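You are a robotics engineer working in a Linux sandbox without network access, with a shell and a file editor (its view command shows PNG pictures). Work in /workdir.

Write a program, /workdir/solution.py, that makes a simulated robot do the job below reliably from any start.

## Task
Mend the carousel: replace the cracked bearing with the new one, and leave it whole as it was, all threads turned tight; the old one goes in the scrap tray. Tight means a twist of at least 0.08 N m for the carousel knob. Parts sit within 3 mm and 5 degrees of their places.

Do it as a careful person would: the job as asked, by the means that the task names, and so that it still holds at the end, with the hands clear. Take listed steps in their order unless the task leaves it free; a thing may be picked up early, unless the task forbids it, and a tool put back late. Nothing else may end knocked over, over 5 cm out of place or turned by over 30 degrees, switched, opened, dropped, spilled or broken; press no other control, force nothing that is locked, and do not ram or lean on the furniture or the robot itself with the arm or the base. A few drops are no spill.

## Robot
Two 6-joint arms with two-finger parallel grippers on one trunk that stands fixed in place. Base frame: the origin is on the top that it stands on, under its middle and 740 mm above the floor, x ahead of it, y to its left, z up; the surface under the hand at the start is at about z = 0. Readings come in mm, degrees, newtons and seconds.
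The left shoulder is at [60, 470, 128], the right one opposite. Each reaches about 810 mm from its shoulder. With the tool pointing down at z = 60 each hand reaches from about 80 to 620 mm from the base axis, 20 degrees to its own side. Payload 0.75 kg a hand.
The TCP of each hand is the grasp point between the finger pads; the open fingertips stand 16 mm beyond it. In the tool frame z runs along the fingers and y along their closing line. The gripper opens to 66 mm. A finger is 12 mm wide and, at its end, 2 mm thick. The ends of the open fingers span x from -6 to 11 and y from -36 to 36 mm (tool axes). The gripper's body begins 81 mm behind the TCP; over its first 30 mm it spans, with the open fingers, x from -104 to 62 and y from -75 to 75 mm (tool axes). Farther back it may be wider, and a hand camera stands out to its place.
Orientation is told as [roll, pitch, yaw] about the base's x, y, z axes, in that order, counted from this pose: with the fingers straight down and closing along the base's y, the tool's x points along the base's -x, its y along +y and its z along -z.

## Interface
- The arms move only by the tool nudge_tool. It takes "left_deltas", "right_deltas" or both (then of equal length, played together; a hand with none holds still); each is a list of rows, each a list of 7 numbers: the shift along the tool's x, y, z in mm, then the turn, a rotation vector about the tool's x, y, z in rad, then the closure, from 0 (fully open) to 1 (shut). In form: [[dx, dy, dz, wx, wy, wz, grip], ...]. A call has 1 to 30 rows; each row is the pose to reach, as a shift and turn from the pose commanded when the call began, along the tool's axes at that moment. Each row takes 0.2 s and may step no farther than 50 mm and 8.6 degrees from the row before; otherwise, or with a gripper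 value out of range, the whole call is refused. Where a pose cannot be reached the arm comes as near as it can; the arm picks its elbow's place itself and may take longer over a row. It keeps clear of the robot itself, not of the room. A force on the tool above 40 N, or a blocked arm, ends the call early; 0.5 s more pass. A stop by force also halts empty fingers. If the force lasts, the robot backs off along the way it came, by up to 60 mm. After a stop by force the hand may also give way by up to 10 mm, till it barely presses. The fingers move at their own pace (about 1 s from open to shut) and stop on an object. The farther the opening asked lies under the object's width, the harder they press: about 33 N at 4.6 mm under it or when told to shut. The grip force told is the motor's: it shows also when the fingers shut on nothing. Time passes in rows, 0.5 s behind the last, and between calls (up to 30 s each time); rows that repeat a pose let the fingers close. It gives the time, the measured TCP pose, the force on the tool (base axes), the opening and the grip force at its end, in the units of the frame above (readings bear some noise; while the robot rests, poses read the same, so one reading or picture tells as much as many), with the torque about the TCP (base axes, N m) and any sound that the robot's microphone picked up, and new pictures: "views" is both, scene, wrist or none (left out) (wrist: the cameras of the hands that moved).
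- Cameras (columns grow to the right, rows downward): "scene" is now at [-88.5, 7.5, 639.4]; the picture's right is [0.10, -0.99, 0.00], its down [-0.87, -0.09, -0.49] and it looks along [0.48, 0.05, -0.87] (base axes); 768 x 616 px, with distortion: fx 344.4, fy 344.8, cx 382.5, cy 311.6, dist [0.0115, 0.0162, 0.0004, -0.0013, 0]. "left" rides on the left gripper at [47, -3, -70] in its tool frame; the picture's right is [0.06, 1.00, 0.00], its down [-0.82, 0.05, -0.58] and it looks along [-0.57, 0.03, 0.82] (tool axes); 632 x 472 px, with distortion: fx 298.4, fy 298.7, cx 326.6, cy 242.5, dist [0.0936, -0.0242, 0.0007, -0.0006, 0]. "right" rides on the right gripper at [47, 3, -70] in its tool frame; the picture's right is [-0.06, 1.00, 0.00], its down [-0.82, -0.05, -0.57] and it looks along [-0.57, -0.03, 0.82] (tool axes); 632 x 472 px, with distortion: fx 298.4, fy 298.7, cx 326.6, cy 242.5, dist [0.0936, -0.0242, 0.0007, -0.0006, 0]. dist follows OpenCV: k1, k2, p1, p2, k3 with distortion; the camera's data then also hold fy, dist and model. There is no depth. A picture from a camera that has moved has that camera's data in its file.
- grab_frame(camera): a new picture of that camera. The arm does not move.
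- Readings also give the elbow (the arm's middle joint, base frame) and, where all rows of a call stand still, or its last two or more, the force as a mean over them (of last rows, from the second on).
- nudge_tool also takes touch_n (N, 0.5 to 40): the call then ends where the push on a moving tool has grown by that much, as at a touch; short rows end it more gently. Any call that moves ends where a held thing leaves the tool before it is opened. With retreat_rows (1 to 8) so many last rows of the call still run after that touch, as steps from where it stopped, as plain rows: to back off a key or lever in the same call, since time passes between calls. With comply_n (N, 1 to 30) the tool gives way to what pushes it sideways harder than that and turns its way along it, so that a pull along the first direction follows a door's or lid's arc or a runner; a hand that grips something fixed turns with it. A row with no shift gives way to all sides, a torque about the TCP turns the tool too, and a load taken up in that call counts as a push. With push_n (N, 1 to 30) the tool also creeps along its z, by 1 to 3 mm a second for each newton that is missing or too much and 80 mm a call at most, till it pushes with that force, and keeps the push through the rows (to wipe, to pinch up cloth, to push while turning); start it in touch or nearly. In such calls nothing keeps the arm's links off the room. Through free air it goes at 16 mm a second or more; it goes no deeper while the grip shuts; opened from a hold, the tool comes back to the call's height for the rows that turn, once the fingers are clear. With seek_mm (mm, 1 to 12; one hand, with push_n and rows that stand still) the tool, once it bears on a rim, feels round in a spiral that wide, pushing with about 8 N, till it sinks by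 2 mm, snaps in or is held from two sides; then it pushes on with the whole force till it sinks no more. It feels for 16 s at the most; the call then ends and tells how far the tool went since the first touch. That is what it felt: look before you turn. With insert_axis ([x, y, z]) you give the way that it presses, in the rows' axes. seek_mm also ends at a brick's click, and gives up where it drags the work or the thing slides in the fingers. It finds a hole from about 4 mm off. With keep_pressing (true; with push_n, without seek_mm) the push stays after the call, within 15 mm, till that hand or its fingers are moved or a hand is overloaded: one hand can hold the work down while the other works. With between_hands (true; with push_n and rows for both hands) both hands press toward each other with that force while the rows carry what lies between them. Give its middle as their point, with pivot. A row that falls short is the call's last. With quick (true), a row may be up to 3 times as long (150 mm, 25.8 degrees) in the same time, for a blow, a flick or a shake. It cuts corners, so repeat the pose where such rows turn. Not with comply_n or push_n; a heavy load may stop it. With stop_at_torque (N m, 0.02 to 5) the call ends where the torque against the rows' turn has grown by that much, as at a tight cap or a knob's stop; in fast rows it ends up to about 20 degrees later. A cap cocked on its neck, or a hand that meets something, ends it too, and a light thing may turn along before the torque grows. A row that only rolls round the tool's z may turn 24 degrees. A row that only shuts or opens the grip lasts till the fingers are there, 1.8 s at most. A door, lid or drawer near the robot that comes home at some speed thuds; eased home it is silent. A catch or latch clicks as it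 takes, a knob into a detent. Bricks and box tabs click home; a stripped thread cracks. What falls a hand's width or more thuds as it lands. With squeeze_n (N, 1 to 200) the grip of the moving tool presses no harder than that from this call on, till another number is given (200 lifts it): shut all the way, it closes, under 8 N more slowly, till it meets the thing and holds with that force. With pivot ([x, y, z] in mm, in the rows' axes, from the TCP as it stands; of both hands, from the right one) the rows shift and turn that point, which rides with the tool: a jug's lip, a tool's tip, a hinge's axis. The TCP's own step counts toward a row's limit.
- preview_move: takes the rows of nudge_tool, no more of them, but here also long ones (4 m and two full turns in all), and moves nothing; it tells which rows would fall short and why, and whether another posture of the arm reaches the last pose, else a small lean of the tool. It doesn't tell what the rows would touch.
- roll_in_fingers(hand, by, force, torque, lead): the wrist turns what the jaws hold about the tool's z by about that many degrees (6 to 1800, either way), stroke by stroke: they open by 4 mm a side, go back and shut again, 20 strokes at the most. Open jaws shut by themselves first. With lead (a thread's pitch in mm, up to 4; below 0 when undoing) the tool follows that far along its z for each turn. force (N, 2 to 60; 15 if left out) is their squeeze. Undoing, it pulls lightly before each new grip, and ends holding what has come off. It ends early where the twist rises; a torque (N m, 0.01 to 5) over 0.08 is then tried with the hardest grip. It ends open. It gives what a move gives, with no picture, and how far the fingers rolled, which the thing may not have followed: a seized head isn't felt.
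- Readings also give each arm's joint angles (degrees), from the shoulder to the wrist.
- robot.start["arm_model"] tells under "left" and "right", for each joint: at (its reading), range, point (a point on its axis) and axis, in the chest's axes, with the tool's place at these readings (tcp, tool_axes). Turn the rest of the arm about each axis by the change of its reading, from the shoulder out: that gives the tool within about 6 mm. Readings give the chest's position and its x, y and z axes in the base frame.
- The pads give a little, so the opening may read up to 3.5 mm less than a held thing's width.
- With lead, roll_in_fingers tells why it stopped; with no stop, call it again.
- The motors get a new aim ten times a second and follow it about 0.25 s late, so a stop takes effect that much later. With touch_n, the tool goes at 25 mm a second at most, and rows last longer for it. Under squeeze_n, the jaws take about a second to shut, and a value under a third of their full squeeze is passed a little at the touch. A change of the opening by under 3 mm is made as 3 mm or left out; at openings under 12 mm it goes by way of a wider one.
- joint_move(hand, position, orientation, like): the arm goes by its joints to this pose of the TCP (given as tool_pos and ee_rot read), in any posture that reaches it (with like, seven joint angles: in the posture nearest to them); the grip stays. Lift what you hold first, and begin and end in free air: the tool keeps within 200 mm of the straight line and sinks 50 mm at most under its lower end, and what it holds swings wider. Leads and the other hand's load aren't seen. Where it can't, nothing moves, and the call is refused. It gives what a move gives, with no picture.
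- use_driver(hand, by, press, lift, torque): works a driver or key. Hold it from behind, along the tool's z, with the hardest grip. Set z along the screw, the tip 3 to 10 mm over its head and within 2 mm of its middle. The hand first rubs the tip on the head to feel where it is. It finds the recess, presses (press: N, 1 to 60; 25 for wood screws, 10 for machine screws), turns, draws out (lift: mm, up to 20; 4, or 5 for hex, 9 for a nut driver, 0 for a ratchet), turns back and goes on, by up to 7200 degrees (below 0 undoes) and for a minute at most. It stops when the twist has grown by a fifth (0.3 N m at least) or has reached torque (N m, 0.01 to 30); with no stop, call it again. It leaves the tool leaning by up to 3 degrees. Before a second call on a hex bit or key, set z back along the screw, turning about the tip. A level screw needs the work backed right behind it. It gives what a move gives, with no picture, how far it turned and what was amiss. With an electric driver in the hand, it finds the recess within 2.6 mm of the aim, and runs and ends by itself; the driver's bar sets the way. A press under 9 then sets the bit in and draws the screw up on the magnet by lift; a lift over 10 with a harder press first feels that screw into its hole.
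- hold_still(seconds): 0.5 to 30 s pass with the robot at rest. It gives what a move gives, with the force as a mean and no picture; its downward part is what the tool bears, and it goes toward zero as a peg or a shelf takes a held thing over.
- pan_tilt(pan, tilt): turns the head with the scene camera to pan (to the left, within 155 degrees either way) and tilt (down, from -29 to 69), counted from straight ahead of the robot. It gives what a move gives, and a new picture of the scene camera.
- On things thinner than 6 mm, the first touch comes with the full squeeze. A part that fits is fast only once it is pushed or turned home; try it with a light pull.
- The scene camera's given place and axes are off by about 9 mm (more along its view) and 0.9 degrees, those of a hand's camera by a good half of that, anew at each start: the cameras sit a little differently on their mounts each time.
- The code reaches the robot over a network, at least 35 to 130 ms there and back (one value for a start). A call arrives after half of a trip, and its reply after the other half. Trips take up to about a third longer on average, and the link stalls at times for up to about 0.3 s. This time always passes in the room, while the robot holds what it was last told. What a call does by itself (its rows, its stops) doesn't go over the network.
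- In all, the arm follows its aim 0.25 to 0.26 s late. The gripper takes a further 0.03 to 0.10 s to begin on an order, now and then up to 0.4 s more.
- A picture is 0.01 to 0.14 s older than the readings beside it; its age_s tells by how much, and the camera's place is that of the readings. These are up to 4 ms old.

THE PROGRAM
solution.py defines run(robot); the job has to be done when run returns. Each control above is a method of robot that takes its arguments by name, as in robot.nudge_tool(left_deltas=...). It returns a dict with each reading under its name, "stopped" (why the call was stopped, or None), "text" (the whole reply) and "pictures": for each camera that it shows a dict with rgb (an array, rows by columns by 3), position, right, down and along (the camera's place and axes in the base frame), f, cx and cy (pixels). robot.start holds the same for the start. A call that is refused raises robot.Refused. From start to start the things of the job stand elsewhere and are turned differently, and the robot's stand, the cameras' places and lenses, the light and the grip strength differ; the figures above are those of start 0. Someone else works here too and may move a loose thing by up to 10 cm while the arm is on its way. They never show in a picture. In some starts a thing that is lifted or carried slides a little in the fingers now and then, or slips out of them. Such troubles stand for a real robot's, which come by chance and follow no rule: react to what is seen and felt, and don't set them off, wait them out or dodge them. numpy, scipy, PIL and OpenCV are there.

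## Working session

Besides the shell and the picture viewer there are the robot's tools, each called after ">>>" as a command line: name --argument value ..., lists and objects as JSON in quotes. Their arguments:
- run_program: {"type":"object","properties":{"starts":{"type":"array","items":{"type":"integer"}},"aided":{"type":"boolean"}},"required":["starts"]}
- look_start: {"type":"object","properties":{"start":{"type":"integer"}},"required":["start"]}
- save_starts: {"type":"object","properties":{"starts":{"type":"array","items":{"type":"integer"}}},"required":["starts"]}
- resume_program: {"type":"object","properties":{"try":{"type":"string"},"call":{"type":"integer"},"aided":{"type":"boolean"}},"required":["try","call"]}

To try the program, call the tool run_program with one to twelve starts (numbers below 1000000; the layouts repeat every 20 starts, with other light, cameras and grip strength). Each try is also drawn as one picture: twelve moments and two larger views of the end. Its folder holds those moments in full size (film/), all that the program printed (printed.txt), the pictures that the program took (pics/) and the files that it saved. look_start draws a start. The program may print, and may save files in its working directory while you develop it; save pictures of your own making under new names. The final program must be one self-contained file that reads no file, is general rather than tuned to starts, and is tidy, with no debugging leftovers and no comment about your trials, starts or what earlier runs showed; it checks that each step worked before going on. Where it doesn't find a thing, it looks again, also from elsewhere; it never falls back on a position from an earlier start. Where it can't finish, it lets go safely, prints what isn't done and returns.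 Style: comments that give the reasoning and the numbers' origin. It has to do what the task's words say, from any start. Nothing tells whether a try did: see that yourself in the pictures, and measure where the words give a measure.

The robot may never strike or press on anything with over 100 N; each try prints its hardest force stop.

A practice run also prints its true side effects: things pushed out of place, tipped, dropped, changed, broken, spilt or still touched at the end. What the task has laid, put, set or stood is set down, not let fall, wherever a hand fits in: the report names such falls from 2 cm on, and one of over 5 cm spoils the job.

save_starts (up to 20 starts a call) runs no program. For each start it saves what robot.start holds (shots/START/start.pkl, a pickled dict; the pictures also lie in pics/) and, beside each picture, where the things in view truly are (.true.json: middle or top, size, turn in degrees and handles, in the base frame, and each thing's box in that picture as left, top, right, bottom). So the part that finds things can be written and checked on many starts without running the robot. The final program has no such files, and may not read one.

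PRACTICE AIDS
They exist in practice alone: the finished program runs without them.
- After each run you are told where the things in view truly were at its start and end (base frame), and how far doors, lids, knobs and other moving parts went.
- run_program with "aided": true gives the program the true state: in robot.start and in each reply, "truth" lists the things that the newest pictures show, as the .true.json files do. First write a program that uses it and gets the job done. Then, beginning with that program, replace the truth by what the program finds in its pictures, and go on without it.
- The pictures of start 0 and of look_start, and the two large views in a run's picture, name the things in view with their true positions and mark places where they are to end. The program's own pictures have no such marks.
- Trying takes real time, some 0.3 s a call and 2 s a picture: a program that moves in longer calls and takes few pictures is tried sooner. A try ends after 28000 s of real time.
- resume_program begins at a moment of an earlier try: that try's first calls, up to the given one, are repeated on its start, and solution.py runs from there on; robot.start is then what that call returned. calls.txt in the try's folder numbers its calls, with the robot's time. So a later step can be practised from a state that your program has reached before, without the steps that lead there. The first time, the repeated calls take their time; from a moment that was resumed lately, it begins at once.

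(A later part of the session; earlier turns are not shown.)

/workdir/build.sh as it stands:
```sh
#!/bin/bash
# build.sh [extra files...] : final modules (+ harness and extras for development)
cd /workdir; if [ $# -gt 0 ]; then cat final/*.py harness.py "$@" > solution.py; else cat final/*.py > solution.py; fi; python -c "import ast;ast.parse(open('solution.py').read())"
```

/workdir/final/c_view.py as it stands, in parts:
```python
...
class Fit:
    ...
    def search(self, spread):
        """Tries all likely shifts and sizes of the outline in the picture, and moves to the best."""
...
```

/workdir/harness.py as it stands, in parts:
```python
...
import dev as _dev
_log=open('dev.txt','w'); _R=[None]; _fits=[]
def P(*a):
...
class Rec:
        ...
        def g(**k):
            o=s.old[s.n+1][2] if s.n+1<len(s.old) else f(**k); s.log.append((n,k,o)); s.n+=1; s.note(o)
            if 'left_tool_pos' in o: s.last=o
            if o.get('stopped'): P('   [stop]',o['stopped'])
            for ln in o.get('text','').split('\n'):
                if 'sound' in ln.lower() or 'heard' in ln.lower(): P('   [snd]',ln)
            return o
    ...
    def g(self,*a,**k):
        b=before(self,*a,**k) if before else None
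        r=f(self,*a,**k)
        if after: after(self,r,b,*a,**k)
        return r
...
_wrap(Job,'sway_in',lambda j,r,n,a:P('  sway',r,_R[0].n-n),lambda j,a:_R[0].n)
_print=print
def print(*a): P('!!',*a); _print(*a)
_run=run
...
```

>>> run_program --starts '[10,31,32,33]' --aided true

```text
start 10: the program crashed; ended at 0 s after 0 calls; force stops 0; side effects: none; picture: runs/022_start10/film.png
truly, at the start (base frame, mm): new bearing middle [167.0, -172.0, 8.0], turned 136.0 degrees; ring dish middle [250.0, 50.0, 63.0], turned -90.0 degrees; earring disc middle [250.0, 50.0, 124.0], turned -90.0 degrees; walnut collar middle [250.0, 50.0, 142.0], turned -90.0 degrees; carousel knob middle [250.0, 50.0, 162.0], turned -90.0 degrees; scrap top [262.0, -114.0, 4.0], turned -99.0 degrees; marble carousel base middle [250.0, 50.0, 79.0], turned -90.0 degrees; leaflet middle [471.0, 104.0, 133.0], turned -96.0 degrees; scrap tray middle [262.0, -114.0, 15.0], turned -99.0 degrees
truly, at the end (base frame, mm): new bearing middle [167.0, -172.0, 8.0], turned 136.0 degrees; ring dish middle [250.0, 50.0, 63.0], turned -90.0 degrees; earring disc middle [250.0, 50.0, 124.0], turned -90.0 degrees; walnut collar middle [250.0, 50.0, 142.0], turned -90.0 degrees; carousel knob middle [250.0, 50.0, 162.0], turned -90.0 degrees; scrap top [262.0, -114.0, 4.0], turned -99.0 degrees; marble carousel base middle [250.0, 50.0, 79.0], turned -90.0 degrees; leaflet middle [471.0, 104.0, 133.0], turned -96.0 degrees; scrap tray middle [262.0, -114.0, 15.0], turned -99.0 degrees
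Traceback (most recent call last):
  File "solution.py", line 1413, in run
    try: _run(r)
         ~~~~^^^
  File "solution.py", line 1292, in run
    job.clear_hands()
    ~~~~~~~~~~~~~~~^^
  File "solution.py", line 1350, in g
    b=before(self,*a,**k) if before else None
      ~~~~~~^^^^^^^^^^^^^
  File "solution.py", line 1405, in <lambda>
    _wrap(Job,_n,None,lambda j,*a,_n=_n,**k:P('==',_n,*[x.name for x in a if isinstance(x,Thing)],f"t={_R[0].last['t']:.0f}"))
                                            ~^^^^^^^^^^^^^^^^^^^^^^^^^^^^^^^^^^^^^^^^^^^^^^^^^^^^^^^^^^^^^^^^^^^^^^^^^^^^^^^^
  File "solution.py", line 1317, in P
    print(_R[0].n if _R[0] else 0,*a,file=_log); _log.flush()
    ~~~~~^^^^^^^^^^^^^^^^^^^^^^^^^^^^^^^^^^^^^^
TypeError: print() got an unexpected keyword argument 'file'

During handling of the above exception, another exception occurred:

Traceback (most recent call last):
  File "solution.py", line 1414, in run
    except Exception: P(_tb.format_exc()[-900:])
                      ~^^^^^^^^^^^^^^^^^^^^^^^^^
  File "solution.py", line 1317, in P
    print(_R[0].n if _R[0] else 0,*a,file=_log); _log.flush()
    ~~~~~^^^^^^^^^^^^^^^^^^^^^^^^^^^^^^^^^^^^^^
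TypeError: print() got an unexpected keyword argument 'file'

start 31: the program crashed; ended at 0 s after 0 calls; force stops 0; side effects: none; picture: runs/022_start31/film.png
truly, at the start (base frame, mm): new bearing middle [183.0, -63.0, 8.0], turned 27.0 degrees; ring dish middle [250.0, 50.0, 63.0], turned -90.0 degrees; earring disc middle [250.0, 50.0, 124.0], turned -90.0 degrees; walnut collar middle [250.0, 50.0, 142.0], turned -90.0 degrees; carousel knob middle [250.0, 50.0, 162.0], turned -90.0 degrees; scrap top [188.0, -215.0, 4.0], turned -72.0 degrees; marble carousel base middle [250.0, 50.0, 79.0], turned -90.0 degrees; leaflet middle [457.0, 154.0, 133.0], turned -94.0 degrees; scrap tray middle [188.0, -215.0, 15.0], turned -72.0 degrees
truly, at the end (base frame, mm): new bearing middle [183.0, -63.0, 8.0], turned 27.0 degrees; ring dish middle [250.0, 50.0, 63.0], turned -90.0 degrees; earring disc middle [250.0, 50.0, 124.0], turned -90.0 degrees; walnut collar middle [250.0, 50.0, 142.0], turned -90.0 degrees; carousel knob middle [250.0, 50.0, 162.0], turned -90.0 degrees; scrap top [188.0, -215.0, 4.0], turned -72.0 degrees; marble carousel base middle [250.0, 50.0, 79.0], turned -90.0 degrees; leaflet middle [457.0, 154.0, 133.0], turned -94.0 degrees; scrap tray middle [188.0, -215.0, 15.0], turned -72.0 degrees
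Traceback (most recent call last):
  File "solution.py", line 1413, in run
    try: _run(r)
         ~~~~^^^
  File "solution.py", line 1292, in run
    job.clear_hands()
    ~~~~~~~~~~~~~~~^^
  File "solution.py", line 1350, in g
    b=before(self,*a,**k) if before else None
      ~~~~~~^^^^^^^^^^^^^
  File "solution.py", line 1405, in <lambda>
    _wrap(Job,_n,None,lambda j,*a,_n=_n,**k:P('==',_n,*[x.name for x in a if isinstance(x,Thing)],f"t={_R[0].last['t']:.0f}"))
                                            ~^^^^^^^^^^^^^^^^^^^^^^^^^^^^^^^^^^^^^^^^^^^^^^^^^^^^^^^^^^^^^^^^^^^^^^^^^^^^^^^^
  File "solution.py", line 1317, in P
    print(_R[0].n if _R[0] else 0,*a,file=_log); _log.flush()
    ~~~~~^^^^^^^^^^^^^^^^^^^^^^^^^^^^^^^^^^^^^^
TypeError: print() got an unexpected keyword argument 'file'

During handling of the above exception, another exception occurred:

Traceback (most recent call last):
  File "solution.py", line 1414, in run
    except Exception: P(_tb.format_exc()[-900:])
                      ~^^^^^^^^^^^^^^^^^^^^^^^^^
  File "solution.py", line 1317, in P
    print(_R[0].n if _R[0] else 0,*a,file=_log); _log.flush()
    ~~~~~^^^^^^^^^^^^^^^^^^^^^^^^^^^^^^^^^^^^^^
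TypeError: print() got an unexpected keyword argument 'file'

start 32: the program crashed; ended at 0 s after 0 calls; force stops 0; side effects: none; picture: runs/022_start32/film.png
truly, at the start (base frame, mm): new bearing middle [201.0, -47.0, 8.0], turned 62.0 degrees; ring dish middle [250.0, 150.0, 63.0], turned -90.0 degrees; earring disc middle [250.0, 150.0, 124.0], turned -90.0 degrees; walnut collar middle [250.0, 150.0, 142.0], turned -90.0 degrees; carousel knob middle [250.0, 150.0, 162.0], turned -90.0 degrees; scrap top [364.0, -131.0, 4.0], turned -57.0 degrees; marble carousel base middle [250.0, 150.0, 79.0], turned -90.0 degrees; leaflet middle [556.0, 134.0, 133.0], turned -89.0 degrees; ball of yarn middle [590.0, -410.0, 39.0], turned -78.0 degrees
truly, at the end (base frame, mm): new bearing middle [201.0, -47.0, 8.0], turned 62.0 degrees; ring dish middle [250.0, 150.0, 63.0], turned -90.0 degrees; earring disc middle [250.0, 150.0, 124.0], turned -90.0 degrees; walnut collar middle [250.0, 150.0, 142.0], turned -90.0 degrees; carousel knob middle [250.0, 150.0, 162.0], turned -90.0 degrees; scrap top [364.0, -131.0, 4.0], turned -57.0 degrees; marble carousel base middle [250.0, 150.0, 79.0], turned -90.0 degrees; leaflet middle [556.0, 134.0, 133.0], turned -89.0 degrees; ball of yarn middle [590.0, -410.0, 39.0], turned -78.0 degrees
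Traceback (most recent call last):
  File "solution.py", line 1413, in run
    try: _run(r)
         ~~~~^^^
  File "solution.py", line 1292, in run
    job.clear_hands()
    ~~~~~~~~~~~~~~~^^
  File "solution.py", line 1350, in g
    b=before(self,*a,**k) if before else None
      ~~~~~~^^^^^^^^^^^^^
  File "solution.py", line 1405, in <lambda>
    _wrap(Job,_n,None,lambda j,*a,_n=_n,**k:P('==',_n,*[x.name for x in a if isinstance(x,Thing)],f"t={_R[0].last['t']:.0f}"))
                                            ~^^^^^^^^^^^^^^^^^^^^^^^^^^^^^^^^^^^^^^^^^^^^^^^^^^^^^^^^^^^^^^^^^^^^^^^^^^^^^^^^
  File "solution.py", line 1317, in P
    print(_R[0].n if _R[0] else 0,*a,file=_log); _log.flush()
    ~~~~~^^^^^^^^^^^^^^^^^^^^^^^^^^^^^^^^^^^^^^
TypeError: print() got an unexpected keyword argument 'file'

During handling of the above exception, another exception occurred:

Traceback (most recent call last):
  File "solution.py", line 1414, in run
    except Exception: P(_tb.format_exc()[-900:])
                      ~^^^^^^^^^^^^^^^^^^^^^^^^^
  File "solution.py", line 1317, in P
    print(_R[0].n if _R[0] else 0,*a,file=_log); _log.flush()
    ~~~~~^^^^^^^^^^^^^^^^^^^^^^^^^^^^^^^^^^^^^^
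TypeError: print() got an unexpected keyword argument 'file'

start 33: the program crashed; ended at 0 s after 0 calls; force stops 0; side effects: none; picture: runs/022_start33/film.png
truly, at the start (base frame, mm): new bearing middle [329.0, -137.0, 8.0], turned -89.0 degrees; ring dish middle [300.0, 150.0, 63.0], turned -90.0 degrees; earring disc middle [300.0, 150.0, 124.0], turned -90.0 degrees; walnut collar middle [300.0, 150.0, 142.0], turned -90.0 degrees; carousel knob middle [300.0, 150.0, 162.0], turned -90.0 degrees; scrap top [290.0, -26.0, 4.0], turned -53.0 degrees; scrap tray middle [290.0, -26.0, 15.0], turned -53.0 degrees; marble carousel base middle [300.0, 150.0, 79.0], turned -90.0 degrees; leaflet middle [592.0, 188.0, 133.0], turned -84.0 degrees
truly, at the end (base frame, mm): new bearing middle [329.0, -137.0, 8.0], turned -89.0 degrees; ring dish middle [300.0, 150.0, 63.0], turned -90.0 degrees; earring disc middle [300.0, 150.0, 124.0], turned -90.0 degrees; walnut collar middle [300.0, 150.0, 142.0], turned -90.0 degrees; carousel knob middle [300.0, 150.0, 162.0], turned -90.0 degrees; scrap top [290.0, -26.0, 4.0], turned -53.0 degrees; scrap tray middle [290.0, -26.0, 15.0], turned -53.0 degrees; marble carousel base middle [300.0, 150.0, 79.0], turned -90.0 degrees; leaflet middle [592.0, 188.0, 133.0], turned -84.0 degrees
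Traceback (most recent call last):
  File "solution.py", line 1413, in run
    try: _run(r)
         ~~~~^^^
  File "solution.py", line 1292, in run
    job.clear_hands()
    ~~~~~~~~~~~~~~~^^
  File "solution.py", line 1350, in g
    b=before(self,*a,**k) if before else None
      ~~~~~~^^^^^^^^^^^^^
  File "solution.py", line 1405, in <lambda>
    _wrap(Job,_n,None,lambda j,*a,_n=_n,**k:P('==',_n,*[x.name for x in a if isinstance(x,Thing)],f"t={_R[0].last['t']:.0f}"))
                                            ~^^^^^^^^^^^^^^^^^^^^^^^^^^^^^^^^^^^^^^^^^^^^^^^^^^^^^^^^^^^^^^^^^^^^^^^^^^^^^^^^
  File "solution.py", line 1317, in P
    print(_R[0].n if _R[0] else 0,*a,file=_log); _log.flush()
    ~~~~~^^^^^^^^^^^^^^^^^^^^^^^^^^^^^^^^^^^^^^
TypeError: print() got an unexpected keyword argument 'file'

During handling of the above exception, another exception occurred:

Traceback (most recent call last):
  File "solution.py", line 1414, in run
    except Exception: P(_tb.format_exc()[-900:])
                      ~^^^^^^^^^^^^^^^^^^^^^^^^^
  File "solution.py", line 1317, in P
    print(_R[0].n if _R[0] else 0,*a,file=_log); _log.flush()
    ~~~~~^^^^^^^^^^^^^^^^^^^^^^^^^^^^^^^^^^^^^^
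TypeError: print() got an unexpected keyword argument 'file'
```

```bash
cd /workdir && python - <<'E'
s=open('harness.py').read()
s=s.replace("    print(_R[0].n if _R[0] else 0,*a,file=_log)","    _print(_R[0].n if _R[0] else 0,*a,file=_log)").replace("_print=print\n","").replace("_log=open(","_print=print; _log=open(")
open('harness.py','w').write(s)
E
./build.sh exp/none.py
```

```text
(no output)
```

>>> run_program --starts '[10]' --aided true

```text
start 10: the program ran to its end; ended at 1172 s after 706 calls; force stops 0; side effects: none; picture: runs/023_start10/film.png
truly, at the start (base frame, mm): new bearing middle [167.0, -172.0, 8.0], turned 136.0 degrees; ring dish middle [250.0, 50.0, 63.0], turned -90.0 degrees; earring disc middle [250.0, 50.0, 124.0], turned -90.0 degrees; walnut collar middle [250.0, 50.0, 142.0], turned -90.0 degrees; carousel knob middle [250.0, 50.0, 162.0], turned -90.0 degrees; scrap top [262.0, -114.0, 4.0], turned -99.0 degrees; marble carousel base middle [250.0, 50.0, 79.0], turned -90.0 degrees; leaflet middle [471.0, 104.0, 133.0], turned -96.0 degrees; scrap tray middle [262.0, -114.0, 15.0], turned -99.0 degrees
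truly, at the end (base frame, mm): ring dish middle [249.0, 50.0, 63.0], turned -89.0 degrees; earring disc middle [249.0, 50.0, 124.0], turned -88.0 degrees; walnut collar middle [249.0, 50.0, 142.0], turned -87.0 degrees; carousel knob middle [248.0, 51.0, 162.0], turned 140.0 degrees; cracked bearing middle [263.0, -114.0, 12.0], turned -101.0 degrees; scrap top [263.0, -112.0, 4.0], turned -99.0 degrees; ball of yarn middle [590.0, -510.0, 39.0], turned -78.0 degrees; thread spool middle [590.0, 590.0, 22.0], turned -90.0 degrees; thread spool middle [590.0, 650.0, 22.0], turned -90.0 degrees
The carousel is mended, and the cracked bearing is in the scrap tray.
```

```bash
cd /workdir; grep "==\|!!\|stop\|snd\|find\|height\|Error\|File\|sway\|loose" runs/023_start10/dev.txt | cut -c1-160
```

```text
0 == clear_hands t=0
6 == locate carousel t=6
7   find carousel (0.79, array([232.83,  55.86,  -8.03]), array([ 0.01, -0.02,  1.  ])) [([250.0, 50.0, 79.0], -90.0, 0, 2)]
32 == locate scrap tray t=86
33   find scrap tray (0.63, array([ 262.5 , -113.62,   -4.65]), array([ 0., -0.,  1.])) [([262.0, -114.0, 15.0], -99.0, 0, 30)]
33 == locate new bearing t=87
34   find new bearing (0.88, array([ 165.87, -171.92,   -0.33]), array([ 0., -0.,  1.])) [([167.0, -172.0, 8.0], 136.0, 0, 34)]
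35 == pull_off carousel knob t=90
48   height carousel knob 148.9 q=0.78
58   height carousel knob 149.7 q=0.81
67   height carousel knob 150.5 q=0.85
78   height carousel knob 151.3 q=0.89
87   height carousel knob 152.2 q=0.88
96   height carousel knob 153.0 q=0.88
107   height carousel knob 154.0 q=0.81
118   height carousel knob 154.8 q=0.79
129 == set_down t=242
143 == pull_off walnut collar t=266
158 == set_down t=290
171 == pull_off earring disc t=309
184 == set_down t=329
199 == pull_off spacer sleeve t=349
212 == set_down t=371
225 == pull_off ring dish t=388
239 == set_down t=412
253 == hold_down t=431
264 == pull_off cracked bearing t=450
284   loose at 20
291 == scrap t=495
307 == put_on new bearing t=516
313 == pick_up new bearing t=526
367   height new bearing 32.0 q=0.72
367 == put_on ring dish t=602
373 == pick_up ring dish t=618
421   height ring dish 48.0 q=0.79
421 == put_on spacer sleeve t=681
426 == pick_up spacer sleeve t=688
473   height spacer sleeve 77.7 q=0.65
473 == put_on earring disc t=752
479 == pick_up earring disc t=760
526   height earring disc 112.0 q=0.83
526 == put_on walnut collar t=832
532 == pick_up walnut collar t=840
566   height walnut collar 135.9 q=0.59
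566 == put_on carousel knob t=885
572 == pick_up carousel knob t=892
590 == start_thread t=925
609 == tighten t=958
624   height carousel knob 154.2 q=0.82
637   height carousel knob 153.6 q=0.81
650   height carousel knob 152.8 q=0.81
661   height carousel knob 151.9 q=0.80
669   height carousel knob 151.3 q=0.85
676   height carousel knob 150.5 q=0.77
687   height carousel knob 149.8 q=0.72
693    [stop] stopped in row 8 (left hand): the torque grew by the amount asked; the commanded pose is now the measured one
699 == inspect t=1151
701   height carousel knob 147.6 q=0.72
706 !! The carousel is mended, and the cracked bearing is in the scrap tray.
```

```bash
cd /workdir; grep -v "   go " runs/023_start10/dev.txt | awk '$1>=686' | cut -c1-200; grep "lower" runs/023_start10/dev.txt | cut -c1-160
```

```text
686   roll -150 False w 50.0 [249.12  49.39 172.1 ] twist -0.06 F [-1.   1.6 -0.6] [([248.0, 50.0, 162.0], -148.0, 0, 686)]
687   sight l carousel q=0.67 [249.76  49.26   0.18] d [-0.19  0.03 -0.11] lean [-0.09 -0.32] [([248.0, 50.0, 79.0], -91.0, 0, 687)]
687   height carousel knob 149.8 q=0.72
690   settle 3 [0.22 0.56 0.38] [0.15 0.06 0.  ] q [ 67.  21.  72.  -3.  86. 155.]
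693    [stop] stopped in row 8 (left hand): the torque grew by the amount asked; the commanded pose is now the measured one
693   roll 150 True w 26.0 [250.43  49.01 170.22] twist -0.22 F [ 0.3 -0.5 -1.2] [([248.0, 50.0, 162.0], 142.0, 0, 693)]
694   roll -72 False w 26.0 [250.43  49.01 170.21] twist 0.2 F [ 0.1 -0.5 -1.2] [([248.0, 50.0, 162.0], 142.0, 0, 694)]
695   roll -71 False w 26.0 [250.43  49.02 170.21] twist 0.2 F [ 0.3 -2.3 -1.5] [([248.0, 50.0, 162.0], 141.0, 0, 695)]
696   roll -69 False w 26.0 [250.54  48.91 170.23] twist 0.23 F [-0.7  1.4 -3. ] [([248.0, 50.0, 162.0], 139.0, 0, 696)]
699 == inspect t=1151
701   sight l carousel q=0.68 [249.1   50.21   0.46] d [-0.66  0.95  0.27] lean [ 0.33 -0.79] [([248.0, 51.0, 79.0], -91.0, 0, 701)]
701   height carousel knob 147.6 q=0.72
704   sight r scrap tray q=0.82 [ 266.85 -112.88   -6.24] d [0.56 2.35 0.51] lean [-0.12 -0.29] [([263.0, -112.0, 15.0], -99.0, 0, 704)]
705   sight r cracked bearing q=0.90 [ 264.22 -114.43    3.19] d [-0.82 -0.61 -0.97] lean [0.01 0.1 ] [([263.0, -114.0, 12.0], -101.0, 0, 705)]
706 !! The carousel is mended, and the cracked bearing is in the scrap tray.
139   lower 1.3 rel [ 0.11 -1.17  1.28] at [280.11 398.83   1.28] aim [280. 400.  -2.] F [-4.7 -0.6 19. ]
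167   lower 2.1 rel [ 2.88 -2.73  2.09] at [302.88 317.27   2.09] aim [300. 320.  -2.] F [-4.9  3.1 14.2]
195   lower -0.8 rel [-0.97 -3.94 -0.84] at [  9.03 216.06  -0.84] aim [ 10. 220.  -6.] F [ 1.4  3.5 12.2]
221   lower 1.1 rel [ 1.94 -2.7   1.13] at [311.94 207.3    1.13] aim [310. 210.  -2.] F [-1.4  0.4  7.2]
249   lower 0.2 rel [ 2.17 -4.23  0.23] at [192.17 225.77   0.23] aim [190. 230.  -4.] F [-1.2  4.7 13.4]
263   lower 0.6 rel [ 0.68 -2.22  0.6 ] at [236.11  79.17  26.77] aim [235.43  81.4   24.19] F [-0.8  1.3  6.7]
302   lower 1.6 rel [0.63 1.9  1.61] at [ 266.91 -113.33   11.61] aim [ 266.29 -115.23    8.  ] F [-1.  -3.2  8.7]
362   lower 31.7 rel [ 2.67  1.67 31.68] at [252.35  50.44  33.1 ] aim [249.69  48.76  27.42] F [-1.7 -5.9  7.9]
417   lower 47.8 rel [ 1.64 -0.86 47.81] at [251.33  48.81  48.55] aim [249.69  49.67  42.74] F [-3.3  7.1 12.2]
469   lower 77.6 rel [ 1.39 -0.21 77.63] at [251.32  48.71  78.06] aim [249.93  48.95  72.43] F [-1.8  4.7 11.1]
522   lower 111.6 rel [  0.22  -0.23 111.64] at [250.34  48.74 111.93] aim [250.13  48.97 108.29] F [-1.5  3.7  8.7]
562   lower 135.4 rel [  0.67  -1.15 135.41] at [250.94  47.9  136.04] aim [250.29  49.04 132.63] F [-1.   1.1  7.4]
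602   lower 155.0 rel [  0.26   0.29 155.  ] at [250.79  48.63 155.66] aim [250.55  48.34 149.96] F [-0.4 -1.3  7.5]
```

View /workdir/runs/023_start10/film.png

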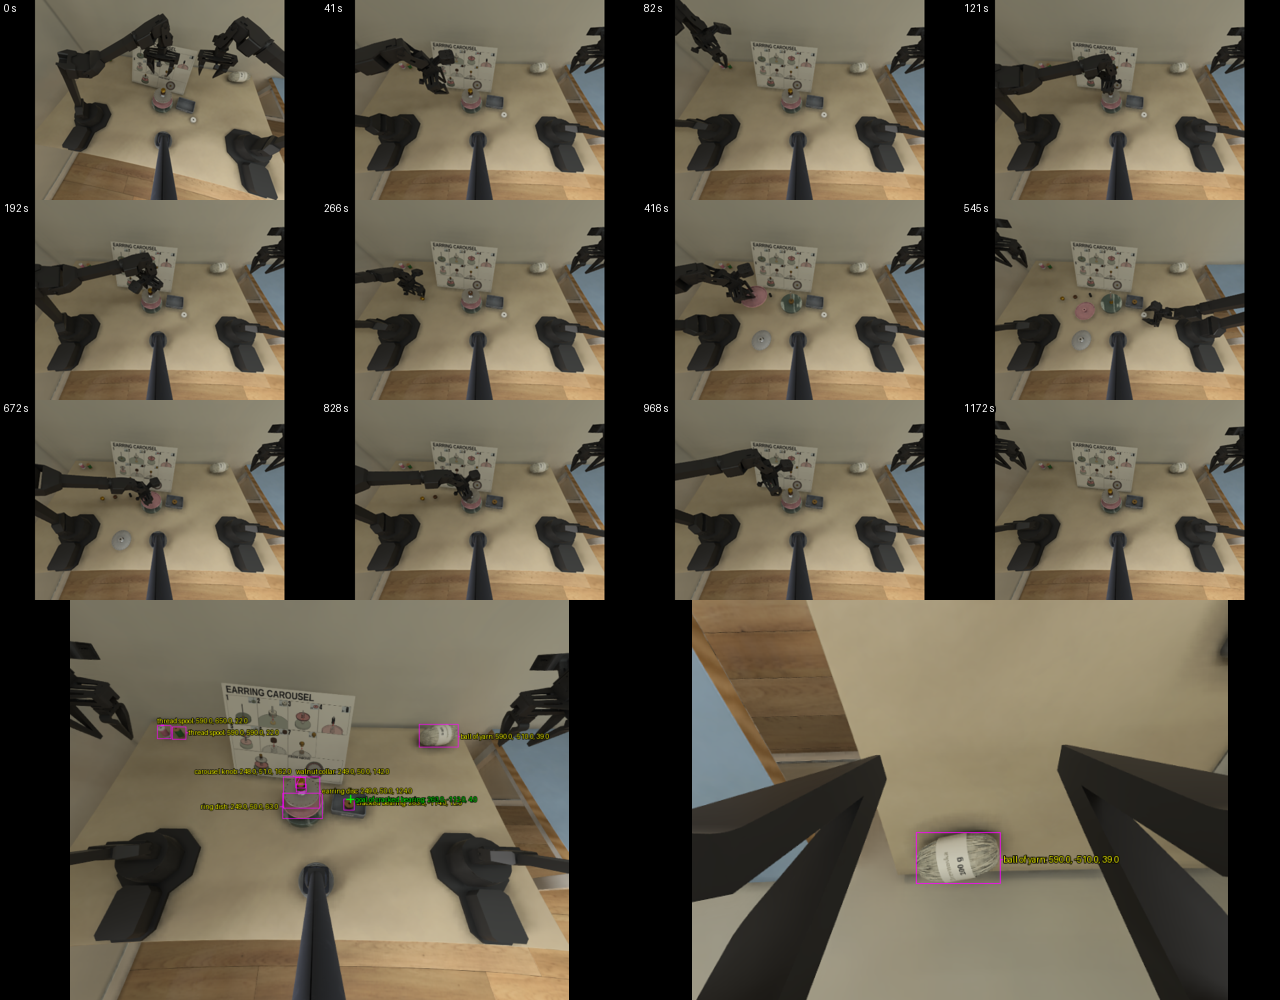

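```bash
cd /workdir && cat > t/sum.py <<'E'
import sys,glob,re,numpy as np
for d in sorted(glob.glob(f'runs/{sys.argv[1]}*')):
    L=open(d+'/dev.txt').read().split('\n'); g=lambda pat:[float(m.group(1)) for l in L for m in [re.search(pat,l)] if m]
    cal=g(r' cal .*q=([\d.]+)'); si=g(r' sight .*q=([\d.]+)'); h=g(r' height .*q=([\d.]+)'); ho=[max(map(float,m.group(1).split())) for l in L for m in [re.search(r' hold .* q \[([\d. ]+)\]',l)] if m]
    tw=g(r' roll .*twist ([-\d.]+)')
    print(d[5:],'calls',L[-2].split()[0],'min q cal',min(cal,default=0),'sight',sorted(si)[:2],'height',sorted(h)[:2],'hold',sorted(ho)[:2],'loose',g(r'loose at (\d+)'),'sways',sum(' sway ' in l for l in L),'twist',tw[-3:])
    for l in L:
        if ('!!' in l and 'is mended' not in l) or ('[stop]' in l and 'torque grew' not in l) or '[snd]' in l or 'Error' in l or 'sway False' in l: print('     ',l[:170])
E
python t/sum.py 023
```

```text
023_start10 calls 706 min q cal 0.77 sight [0.64, 0.64] height [0.59, 0.65] hold [0.68, 0.68] loose [20.0] sways 0 twist [0.2, 0.2, 0.23]
```

>>> run_program --starts '[31,32,33,34,35,36,37,38]' --aided true

```text
start 31: the program ran to its end; ended at 1593 s after 868 calls; force stops 0; side effects: none; picture: runs/024_start31/film.png
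truly, at the start (base frame, mm): new bearing middle [183.0, -63.0, 8.0], turned 27.0 degrees; ring dish middle [250.0, 50.0, 63.0], turned -90.0 degrees; earring disc middle [250.0, 50.0, 124.0], turned -90.0 degrees; walnut collar middle [250.0, 50.0, 142.0], turned -90.0 degrees; carousel knob middle [250.0, 50.0, 162.0], turned -90.0 degrees; scrap top [188.0, -215.0, 4.0], turned -72.0 degrees; marble carousel base middle [250.0, 50.0, 79.0], turned -90.0 degrees; leaflet middle [457.0, 154.0, 133.0], turned -94.0 degrees; scrap tray middle [188.0, -215.0, 15.0], turned -72.0 degrees
truly, at the end (base frame, mm): ring dish middle [250.0, 52.0, 63.0], turned -82.0 degrees; earring disc middle [250.0, 52.0, 124.0], turned -109.0 degrees; walnut collar middle [250.0, 52.0, 142.0], turned -81.0 degrees; carousel knob middle [250.0, 53.0, 162.0], turned 146.0 degrees; cracked bearing middle [192.0, -204.0, 12.0], turned -101.0 degrees; scrap top [190.0, -212.0, 4.0], turned -72.0 degrees; scrap tray middle [190.0, -212.0, 15.0], turned -72.0 degrees; ball of yarn middle [590.0, -510.0, 39.0], turned -78.0 degrees; leaflet middle [457.0, 154.0, 133.0], turned -94.0 degrees; thread spool middle [590.0, 590.0, 22.0], turned -90.0 degrees
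Trouble: the earring disc is not where it was.
Trouble: the carousel knob does not go onto the spindle.
Trouble: the carousel knob does not go onto the spindle.
The carousel is mended, and the cracked bearing is in the scrap tray.

start 32: the simulator could not run this start; take another

start 33: the program did not end by itself; ended at 47 s after 23 calls; force stops 0; side effects: none; picture: runs/024_start33/film.png
truly, at the start (base frame, mm): new bearing middle [329.0, -137.0, 8.0], turned -89.0 degrees; ring dish middle [300.0, 150.0, 63.0], turned -90.0 degrees; earring disc middle [300.0, 150.0, 124.0], turned -90.0 degrees; walnut collar middle [300.0, 150.0, 142.0], turned -90.0 degrees; carousel knob middle [300.0, 150.0, 162.0], turned -90.0 degrees; scrap top [290.0, -26.0, 4.0], turned -53.0 degrees; scrap tray middle [290.0, -26.0, 15.0], turned -53.0 degrees; marble carousel base middle [300.0, 150.0, 79.0], turned -90.0 degrees; leaflet middle [592.0, 188.0, 133.0], turned -84.0 degrees
truly, at the end (base frame, mm): new bearing middle [329.0, -137.0, 8.0], turned -89.0 degrees; ring dish middle [300.0, 150.0, 63.0], turned -90.0 degrees; earring disc middle [300.0, 150.0, 124.0], turned -90.0 degrees; walnut collar middle [300.0, 150.0, 142.0], turned -90.0 degrees; carousel knob middle [300.0, 150.0, 162.0], turned -90.0 degrees; scrap top [290.0, -26.0, 4.0], turned -53.0 degrees; marble carousel base middle [300.0, 150.0, 79.0], turned -90.0 degrees; scrap tray middle [290.0, -26.0, 15.0], turned -53.0 degrees; leaflet middle [592.0, 188.0, 133.0], turned -84.0 degrees; ball of yarn middle [640.0, -410.0, 39.0], turned -78.0 degrees

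start 34: the program ran to its end; ended at 1405 s after 779 calls; force stops 0; side effects: none; picture: runs/024_start34/film.png
truly, at the start (base frame, mm): new bearing middle [157.0, -72.0, 8.0], turned 58.0 degrees; ring dish middle [300.0, 50.0, 63.0], turned -90.0 degrees; earring disc middle [300.0, 50.0, 124.0], turned -90.0 degrees; walnut collar middle [300.0, 50.0, 142.0], turned -90.0 degrees; carousel knob middle [300.0, 50.0, 162.0], turned -90.0 degrees; scrap top [268.0, -105.0, 4.0], turned -6.0 degrees; scrap tray middle [268.0, -105.0, 15.0], turned -6.0 degrees; marble carousel base middle [300.0, 50.0, 79.0], turned -90.0 degrees; leaflet middle [538.0, -13.0, 133.0], turned -90.0 degrees
truly, at the end (base frame, mm): ring dish middle [301.0, 52.0, 63.0], turned -89.0 degrees; earring disc middle [301.0, 52.0, 124.0], turned -92.0 degrees; walnut collar middle [300.0, 53.0, 142.0], turned -88.0 degrees; carousel knob middle [301.0, 53.0, 162.0], turned 145.0 degrees; cracked bearing middle [278.0, -98.0, 12.0], turned -98.0 degrees; scrap top [269.0, -104.0, 4.0], turned -6.0 degrees; ball of yarn middle [640.0, -510.0, 39.0], turned -78.0 degrees
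Trouble: the spacer sleeve is not where it was.
Trouble: the spacer sleeve is not where it was.
Trouble: the carousel knob does not go onto the spindle.
The carousel is mended, and the cracked bearing is in the scrap tray.

start 35: the simulator could not run this start; take another

start 36: the program ran to its end; ended at 827 s after 401 calls; force stops 0; side effects: none; picture: runs/024_start36/film.png
truly, at the start (base frame, mm): new bearing middle [144.0, -10.0, 8.0], turned -45.0 degrees; ring dish middle [150.0, 150.0, 63.0], turned -90.0 degrees; earring disc middle [150.0, 150.0, 124.0], turned -90.0 degrees; walnut collar middle [150.0, 150.0, 142.0], turned -90.0 degrees; carousel knob middle [150.0, 150.0, 162.0], turned -90.0 degrees; scrap top [158.0, -139.0, 4.0], turned -80.0 degrees; ball of yarn middle [490.0, -410.0, 39.0], turned -78.0 degrees; leaflet middle [417.0, 164.0, 133.0], turned -93.0 degrees; marble carousel base middle [150.0, 150.0, 79.0], turned -90.0 degrees
truly, at the end (base frame, mm): new bearing middle [144.0, -10.0, 8.0], turned -45.0 degrees; ring dish middle [150.0, 150.0, 63.0], turned -90.0 degrees; earring disc middle [150.0, 150.0, 124.0], turned -90.0 degrees; walnut collar middle [150.0, 150.0, 142.0], turned -90.0 degrees; carousel knob middle [159.0, 111.0, 127.0], turned -119.0 degrees; scrap top [158.0, -139.0, 4.0], turned -80.0 degrees; ball of yarn middle [490.0, -410.0, 39.0], turned -78.0 degrees; leaflet middle [417.0, 164.0, 133.0], turned -93.0 degrees; thread spool middle [490.0, 690.0, 22.0], turned -90.0 degrees; thread spool middle [490.0, 750.0, 22.0], turned -90.0 degrees
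Trouble: the carousel is not where it was.
Trouble: the carousel is not where it was.
Trouble: the carousel is not where it was.
Trouble: the carousel is not where it was.
Trouble: the carousel is not where it was.
Trouble: the carousel is not where it was.
Trouble: the carousel is not where it was.
Trouble: the carousel is not where it was.
Trouble: the carousel is not where it was.
Trouble: the carousel is not where it was.
Trouble: the carousel is not where it was.
Trouble: the carousel is not where it was.
Not done: the cracked bearing is not in the scrap tray; the new bearing is not on the carousel; the knob is not turned tight on the mended carousel.

start 37: the program ran to its end; ended at 1481 s after 791 calls; force stops 0; side effects: none; picture: runs/024_start37/film.png
truly, at the start (base frame, mm): new bearing middle [165.0, -66.0, 8.0], turned -59.0 degrees; ring dish middle [200.0, 100.0, 63.0], turned -90.0 degrees; earring disc middle [200.0, 100.0, 124.0], turned -90.0 degrees; walnut collar middle [200.0, 100.0, 142.0], turned -90.0 degrees; carousel knob middle [200.0, 100.0, 162.0], turned -90.0 degrees; scrap top [280.0, -106.0, 4.0], turned -90.0 degrees; scrap tray middle [280.0, -106.0, 15.0], turned -90.0 degrees; leaflet middle [460.0, -19.0, 133.0], turned -87.0 degrees; marble carousel base middle [200.0, 100.0, 79.0], turned -90.0 degrees
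truly, at the end (base frame, mm): ring dish middle [199.0, 100.0, 63.0], turned -96.0 degrees; earring disc middle [199.0, 99.0, 124.0], turned -88.0 degrees; walnut collar middle [199.0, 100.0, 142.0], turned -88.0 degrees; carousel knob middle [199.0, 100.0, 162.0], turned 81.0 degrees; cracked bearing middle [291.0, -88.0, 12.0], turned -109.0 degrees; scrap top [281.0, -105.0, 4.0], turned -90.0 degrees; ball of yarn middle [540.0, -460.0, 39.0], turned -78.0 degrees; thread spool middle [540.0, 640.0, 22.0], turned -90.0 degrees; thread spool middle [540.0, 700.0, 22.0], turned -90.0 degrees
Trouble: the left arm was stopped: out of reach.
Trouble: the scrap tray is not where it was.
Trouble: the ring dish is not where it was.
The carousel is mended, and the cracked bearing is in the scrap tray.

start 38: the program ran to its end; ended at 1311 s after 712 calls; force stops 0; side effects: none; picture: runs/024_start38/film.png
truly, at the start (base frame, mm): new bearing middle [259.0, -68.0, 8.0], turned -65.0 degrees; ring dish middle [300.0, 50.0, 63.0], turned -90.0 degrees; earring disc middle [300.0, 50.0, 124.0], turned -90.0 degrees; walnut collar middle [300.0, 50.0, 142.0], turned -90.0 degrees; carousel knob middle [300.0, 50.0, 162.0], turned -90.0 degrees; scrap top [350.0, -211.0, 4.0], turned -109.0 degrees; marble carousel base middle [300.0, 50.0, 79.0], turned -90.0 degrees; scrap tray middle [350.0, -211.0, 15.0], turned -109.0 degrees; leaflet middle [582.0, -41.0, 133.0], turned -86.0 degrees
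truly, at the end (base frame, mm): ring dish middle [296.0, 51.0, 63.0], turned -96.0 degrees; earring disc middle [296.0, 51.0, 124.0], turned -96.0 degrees; walnut collar middle [296.0, 51.0, 142.0], turned -97.0 degrees; carousel knob middle [296.0, 51.0, 162.0], turned 137.0 degrees; cracked bearing middle [362.0, -198.0, 12.0], turned -122.0 degrees; scrap top [351.0, -209.0, 4.0], turned -109.0 degrees; scrap tray middle [351.0, -209.0, 15.0], turned -109.0 degrees; ball of yarn middle [640.0, -510.0, 39.0], turned -78.0 degrees
The carousel is mended, and the cracked bearing is in the scrap tray.
```

```bash
cd /workdir; python t/sum.py 024
```

```text
024_start31 calls 868 min q cal 0.76 sight [0.04, 0.64] height [0.08, 0.7] hold [0.66, 0.67] loose [16.0] sways 3 twist [0.22, 0.25, 0.2]
      512 !! Trouble: the earring disc is not where it was.
      659   sway False 3
      659 !! Trouble: the carousel knob does not go onto the spindle.
      715   sway False 2
      715 !! Trouble: the carousel knob does not go onto the spindle.
024_start32 calls 20 min q cal 0.75 sight [] height [] hold [] loose [] sways 0 twist []
024_start33 calls 21 min q cal 0.7 sight [] height [] hold [] loose [] sways 0 twist []
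024_start34 calls 779 min q cal 0.75 sight [0.0, 0.0] height [0.12, 0.18] hold [0.65, 0.66] loose [18.0] sways 2 twist [0.18, 0.24, 0.32]
      430 !! Trouble: the spacer sleeve is not where it was.
      453 !! Trouble: the spacer sleeve is not where it was.
      638   sway False 2
      638 !! Trouble: the carousel knob does not go onto the spindle.
024_start35 calls 21 min q cal 0.71 sight [] height [] hold [] loose [] sways 0 twist []
024_start36 calls 401 min q cal 0.75 sight [0.36, 0.38] height [0.88, 0.9] hold [] loose [] sways 0 twist [-0.02, 0.02, 0.05]
      135 !! Trouble: the carousel is not where it was.
      157 !! Trouble: the carousel is not where it was.
      179 !! Trouble: the carousel is not where it was.
      207 !! Trouble: the carousel is not where it was.
      230 !! Trouble: the carousel is not where it was.
      253 !! Trouble: the carousel is not where it was.
      276 !! Trouble: the carousel is not where it was.
      299 !! Trouble: the carousel is not where it was.
      322 !! Trouble: the carousel is not where it was.
      346 !! Trouble: the carousel is not where it was.
      368 !! Trouble: the carousel is not where it was.
      392 !! Trouble: the carousel is not where it was.
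      401 !! Not done: the cracked bearing is not in the scrap tray; the new bearing is not on the carousel; the knob is not turned tight on the mended carousel.
024_start37 calls 791 min q cal 0.8 sight [0.1, 0.31] height [0.2, 0.66] hold [0.64, 0.68] loose [18.0] sways 0 twist [0.21, 0.22, 0.24]
      284 !! Trouble: the left arm was stopped: out of reach.
      333 !! Trouble: the scrap tray is not where it was.
      457 !! Trouble: the ring dish is not where it was.
024_start38 calls 712 min q cal 0.74 sight [0.58, 0.58] height [0.73, 0.77] hold [0.73, 0.75] loose [22.0] sways 0 twist [0.19, 0.21, 0.33]
```

```bash
cd /workdir; free -m; cat /sys/fs/cgroup/memory.max /sys/fs/cgroup/memory.peak /sys/fs/cgroup/memory.events 2>/dev/null; df -h /workdir | tail -1; ls runs/024_start32 runs/024_start33; tail -3 runs/024_start33/calls.txt; cat runs/024_start33/printed.txt; tail -2 runs/024_start33/dev.txt | cut -c1-200
```

```text
               total        used        free      shared  buff/cache   available
Mem:            3984         281        3793          13          66        3703
Swap:              0           0           0
/dev/vda        252G  3.4G   78G   5% /
runs/024_start32:
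dev.txt
fits
pics
printed.txt
snap
solution.py

runs/024_start33:
calls.txt
dev.txt
film
film.png
fits
pics
printed.txt
snap
solution.py
21 42.4 s nudge_tool
22 45.8 s nudge_tool
23 46.6 s nudge_tool
19   cal left q=0.80 [303.88 148.57   0.  ] cost 11.2 [ 0.09  0.23 -0.32 -0.2  -1.68 -0.98] [([300.0, 150.0, 79.0], -90.0, 0, 19)]
21   cal left q=0.84 [304.15 148.77   0.  ] cost 12.1 [ 0.61  0.26 -0.37 -0.8  -1.61  0.04] [([300.0, 150.0, 79.0], -90.0, 0, 21)]
```

```bash
cd /workdir && grep -v "   go " runs/024_start36/dev.txt | awk '$1>=100 && $1<=160' | cut -c1-210; grep "   go " runs/024_start36/dev.txt | awk '$1>=110 && $1<=140' | cut -c1-150
```

```text
100   comes_off False 0.0
102   roll 150 False w 49.6 [147.21 149.12 174.79] twist 0.02 F [-0.7  0.5 -0.7] [([150.0, 150.0, 166.0], -34.0, 0, 102)]
103   sight l carousel q=0.68 [147.74 148.59   1.27] d [-0.06  0.24  0.12] lean [-0.27 -0.01] [([150.0, 150.0, 79.0], -90.0, 0, 103)]
103   height carousel knob 152.7 q=0.88
106   settle 3 [ 0.23  0.17 -0.03] [ 0.12 -0.05  0.  ] q [  76.   -4.  105.   -3.   78. -149.]
109   roll -150 False w 25.7 [147.21 148.84 175.25] twist -0.07 F [ 1.1 -1.1  2.5] [([150.0, 150.0, 167.0], -95.0, 0, 109)]
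111   comes_off False 0.1
113   roll 150 False w 49.6 [147.53 148.03 175.36] twist 0.01 F [-0.3 -0.1 -1.6] [([150.0, 150.0, 167.0], -96.0, 0, 113)]
114   sight l carousel q=0.66 [147.96 148.4    0.98] d [ 0.22 -0.19 -0.29] lean [-0.33  0.09] [([150.0, 150.0, 79.0], -90.0, 0, 114)]
114   height carousel knob 153.5 q=0.91
116   settle 2 [ 0.17  0.49 -0.18] [ 0.17 -0.12  0.  ] q [  76.   -4.  105.   -3.   78. -149.]
119   roll -150 False w 25.7 [147.11 148.54 176.06] twist -0.05 F [-0.2 -0.9  1.2] [([150.0, 150.0, 168.0], -157.0, 0, 119)]
121   comes_off False 0.0
123   roll 150 False w 49.6 [147.01 148.53 176.37] twist 0.03 F [-0.1  0.6  0.5] [([150.0, 150.0, 168.0], -157.0, 0, 123)]
124   sight l carousel q=0.67 [147.57 148.45   1.2 ] d [-0.39  0.05  0.23] lean [-0.21  0.04] [([150.0, 150.0, 79.0], -90.0, 0, 124)]
124   height carousel knob 154.3 q=0.90
126   settle 2 [ 0.28 -0.01 -0.87] [ 0.09 -0.14  0.  ] q [  76.   -4.  105.   -3.   79. -149.]
129   roll -150 False w 25.7 [146.9  148.62 177.37] twist -0.05 F [ 0.5 -0.3 -0.7] [([149.0, 150.0, 168.0], 142.0, 0, 129)]
132   comes_off False 4.2
134   roll 150 False w 49.9 [147.01 147.5  181.47] twist 0.04 F [-0.1  0.8 -1.8] [([159.0, 111.0, 127.0], -119.0, 177, 134)]
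135   sight l carousel q=0.43 [147.42 149.95   0.93] d [-0.15  1.5  -0.27] lean [ 0.07 -0.2 ] [([150.0, 150.0, 79.0], -90.0, 0, 135)]
135 !! Trouble: the carousel is not where it was.
135 == clear_hands t=304
144 == locate carousel t=325
145   find carousel (0.76, array([146.61, 148.27,   2.29]), array([0., 0., 1.])) [([150.0, 150.0, 79.0], -90.0, 0, 139)]
146   spot ring dish [-10. 250.   0.]
146   spot earring disc [240. 340.   0.]
146   spot walnut collar [270. 440.   0.]
146   spot carousel knob [100. 280.   0.]
146   spot spacer sleeve [260. 500.   0.]
146 == pull_off carousel knob t=328
149   sight l carousel q=0.63 [146.85 149.88   0.56] d [ 0.24  1.61 -1.73] lean [ 0.41 -0.97] [([150.0, 150.0, 79.0], -90.0, 0, 149)]
151   sight l carousel q=0.54 [147.41 149.17  -0.15] d [ 0.56 -0.72 -0.71] lean [0.12 0.05] [([150.0, 150.0, 79.0], -90.0, 0, 151)]
153   sight l carousel q=0.51 [146.93 148.59   0.27] d [-0.48 -0.58  0.42] lean [0.18 0.14] [([150.0, 150.0, 79.0], -90.0, 0, 153)]
154   settle 1 [-0.64 -0.4  -0.44] [ 0.11  0.06 -0.  ] q [ 75.  -4. 105.  -3.  78.   1.]
156   roll 150 False w 49.9 [146.9  149.88 174.44] twist -0.02 F [-0.3  1.  -0.2] [([159.0, 111.0, 127.0], -119.0, 177, 156)]
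157   sight l carousel q=0.42 [147.16 152.15   0.93] d [0.23 3.57 0.65] lean [ 0.14 -1.36] [([150.0, 150.0, 79.0], -90.0, 0, 157)]
157 !! Trouble: the carousel is not where it was.
157 == clear_hands t=346
110       go [147.35 148.09 177.82] lag [ 0.06  0.44 -2.45] F [  0.   -0.7 -10.1]
120       go [147.24 147.78 178.63] lag [-0.03  0.75 -2.57] F [  0.4  -1.2 -10.6]
130       go [147.01 147.87 179.94] lag [ 0.19  0.53 -0.98] F [ 1.1  0.6 -3.6]
131       go [147.11 147.15 182.53] lag [ 0.11 -0.13 -1.39] F [ 0.1 -0.1 -2.6]
```

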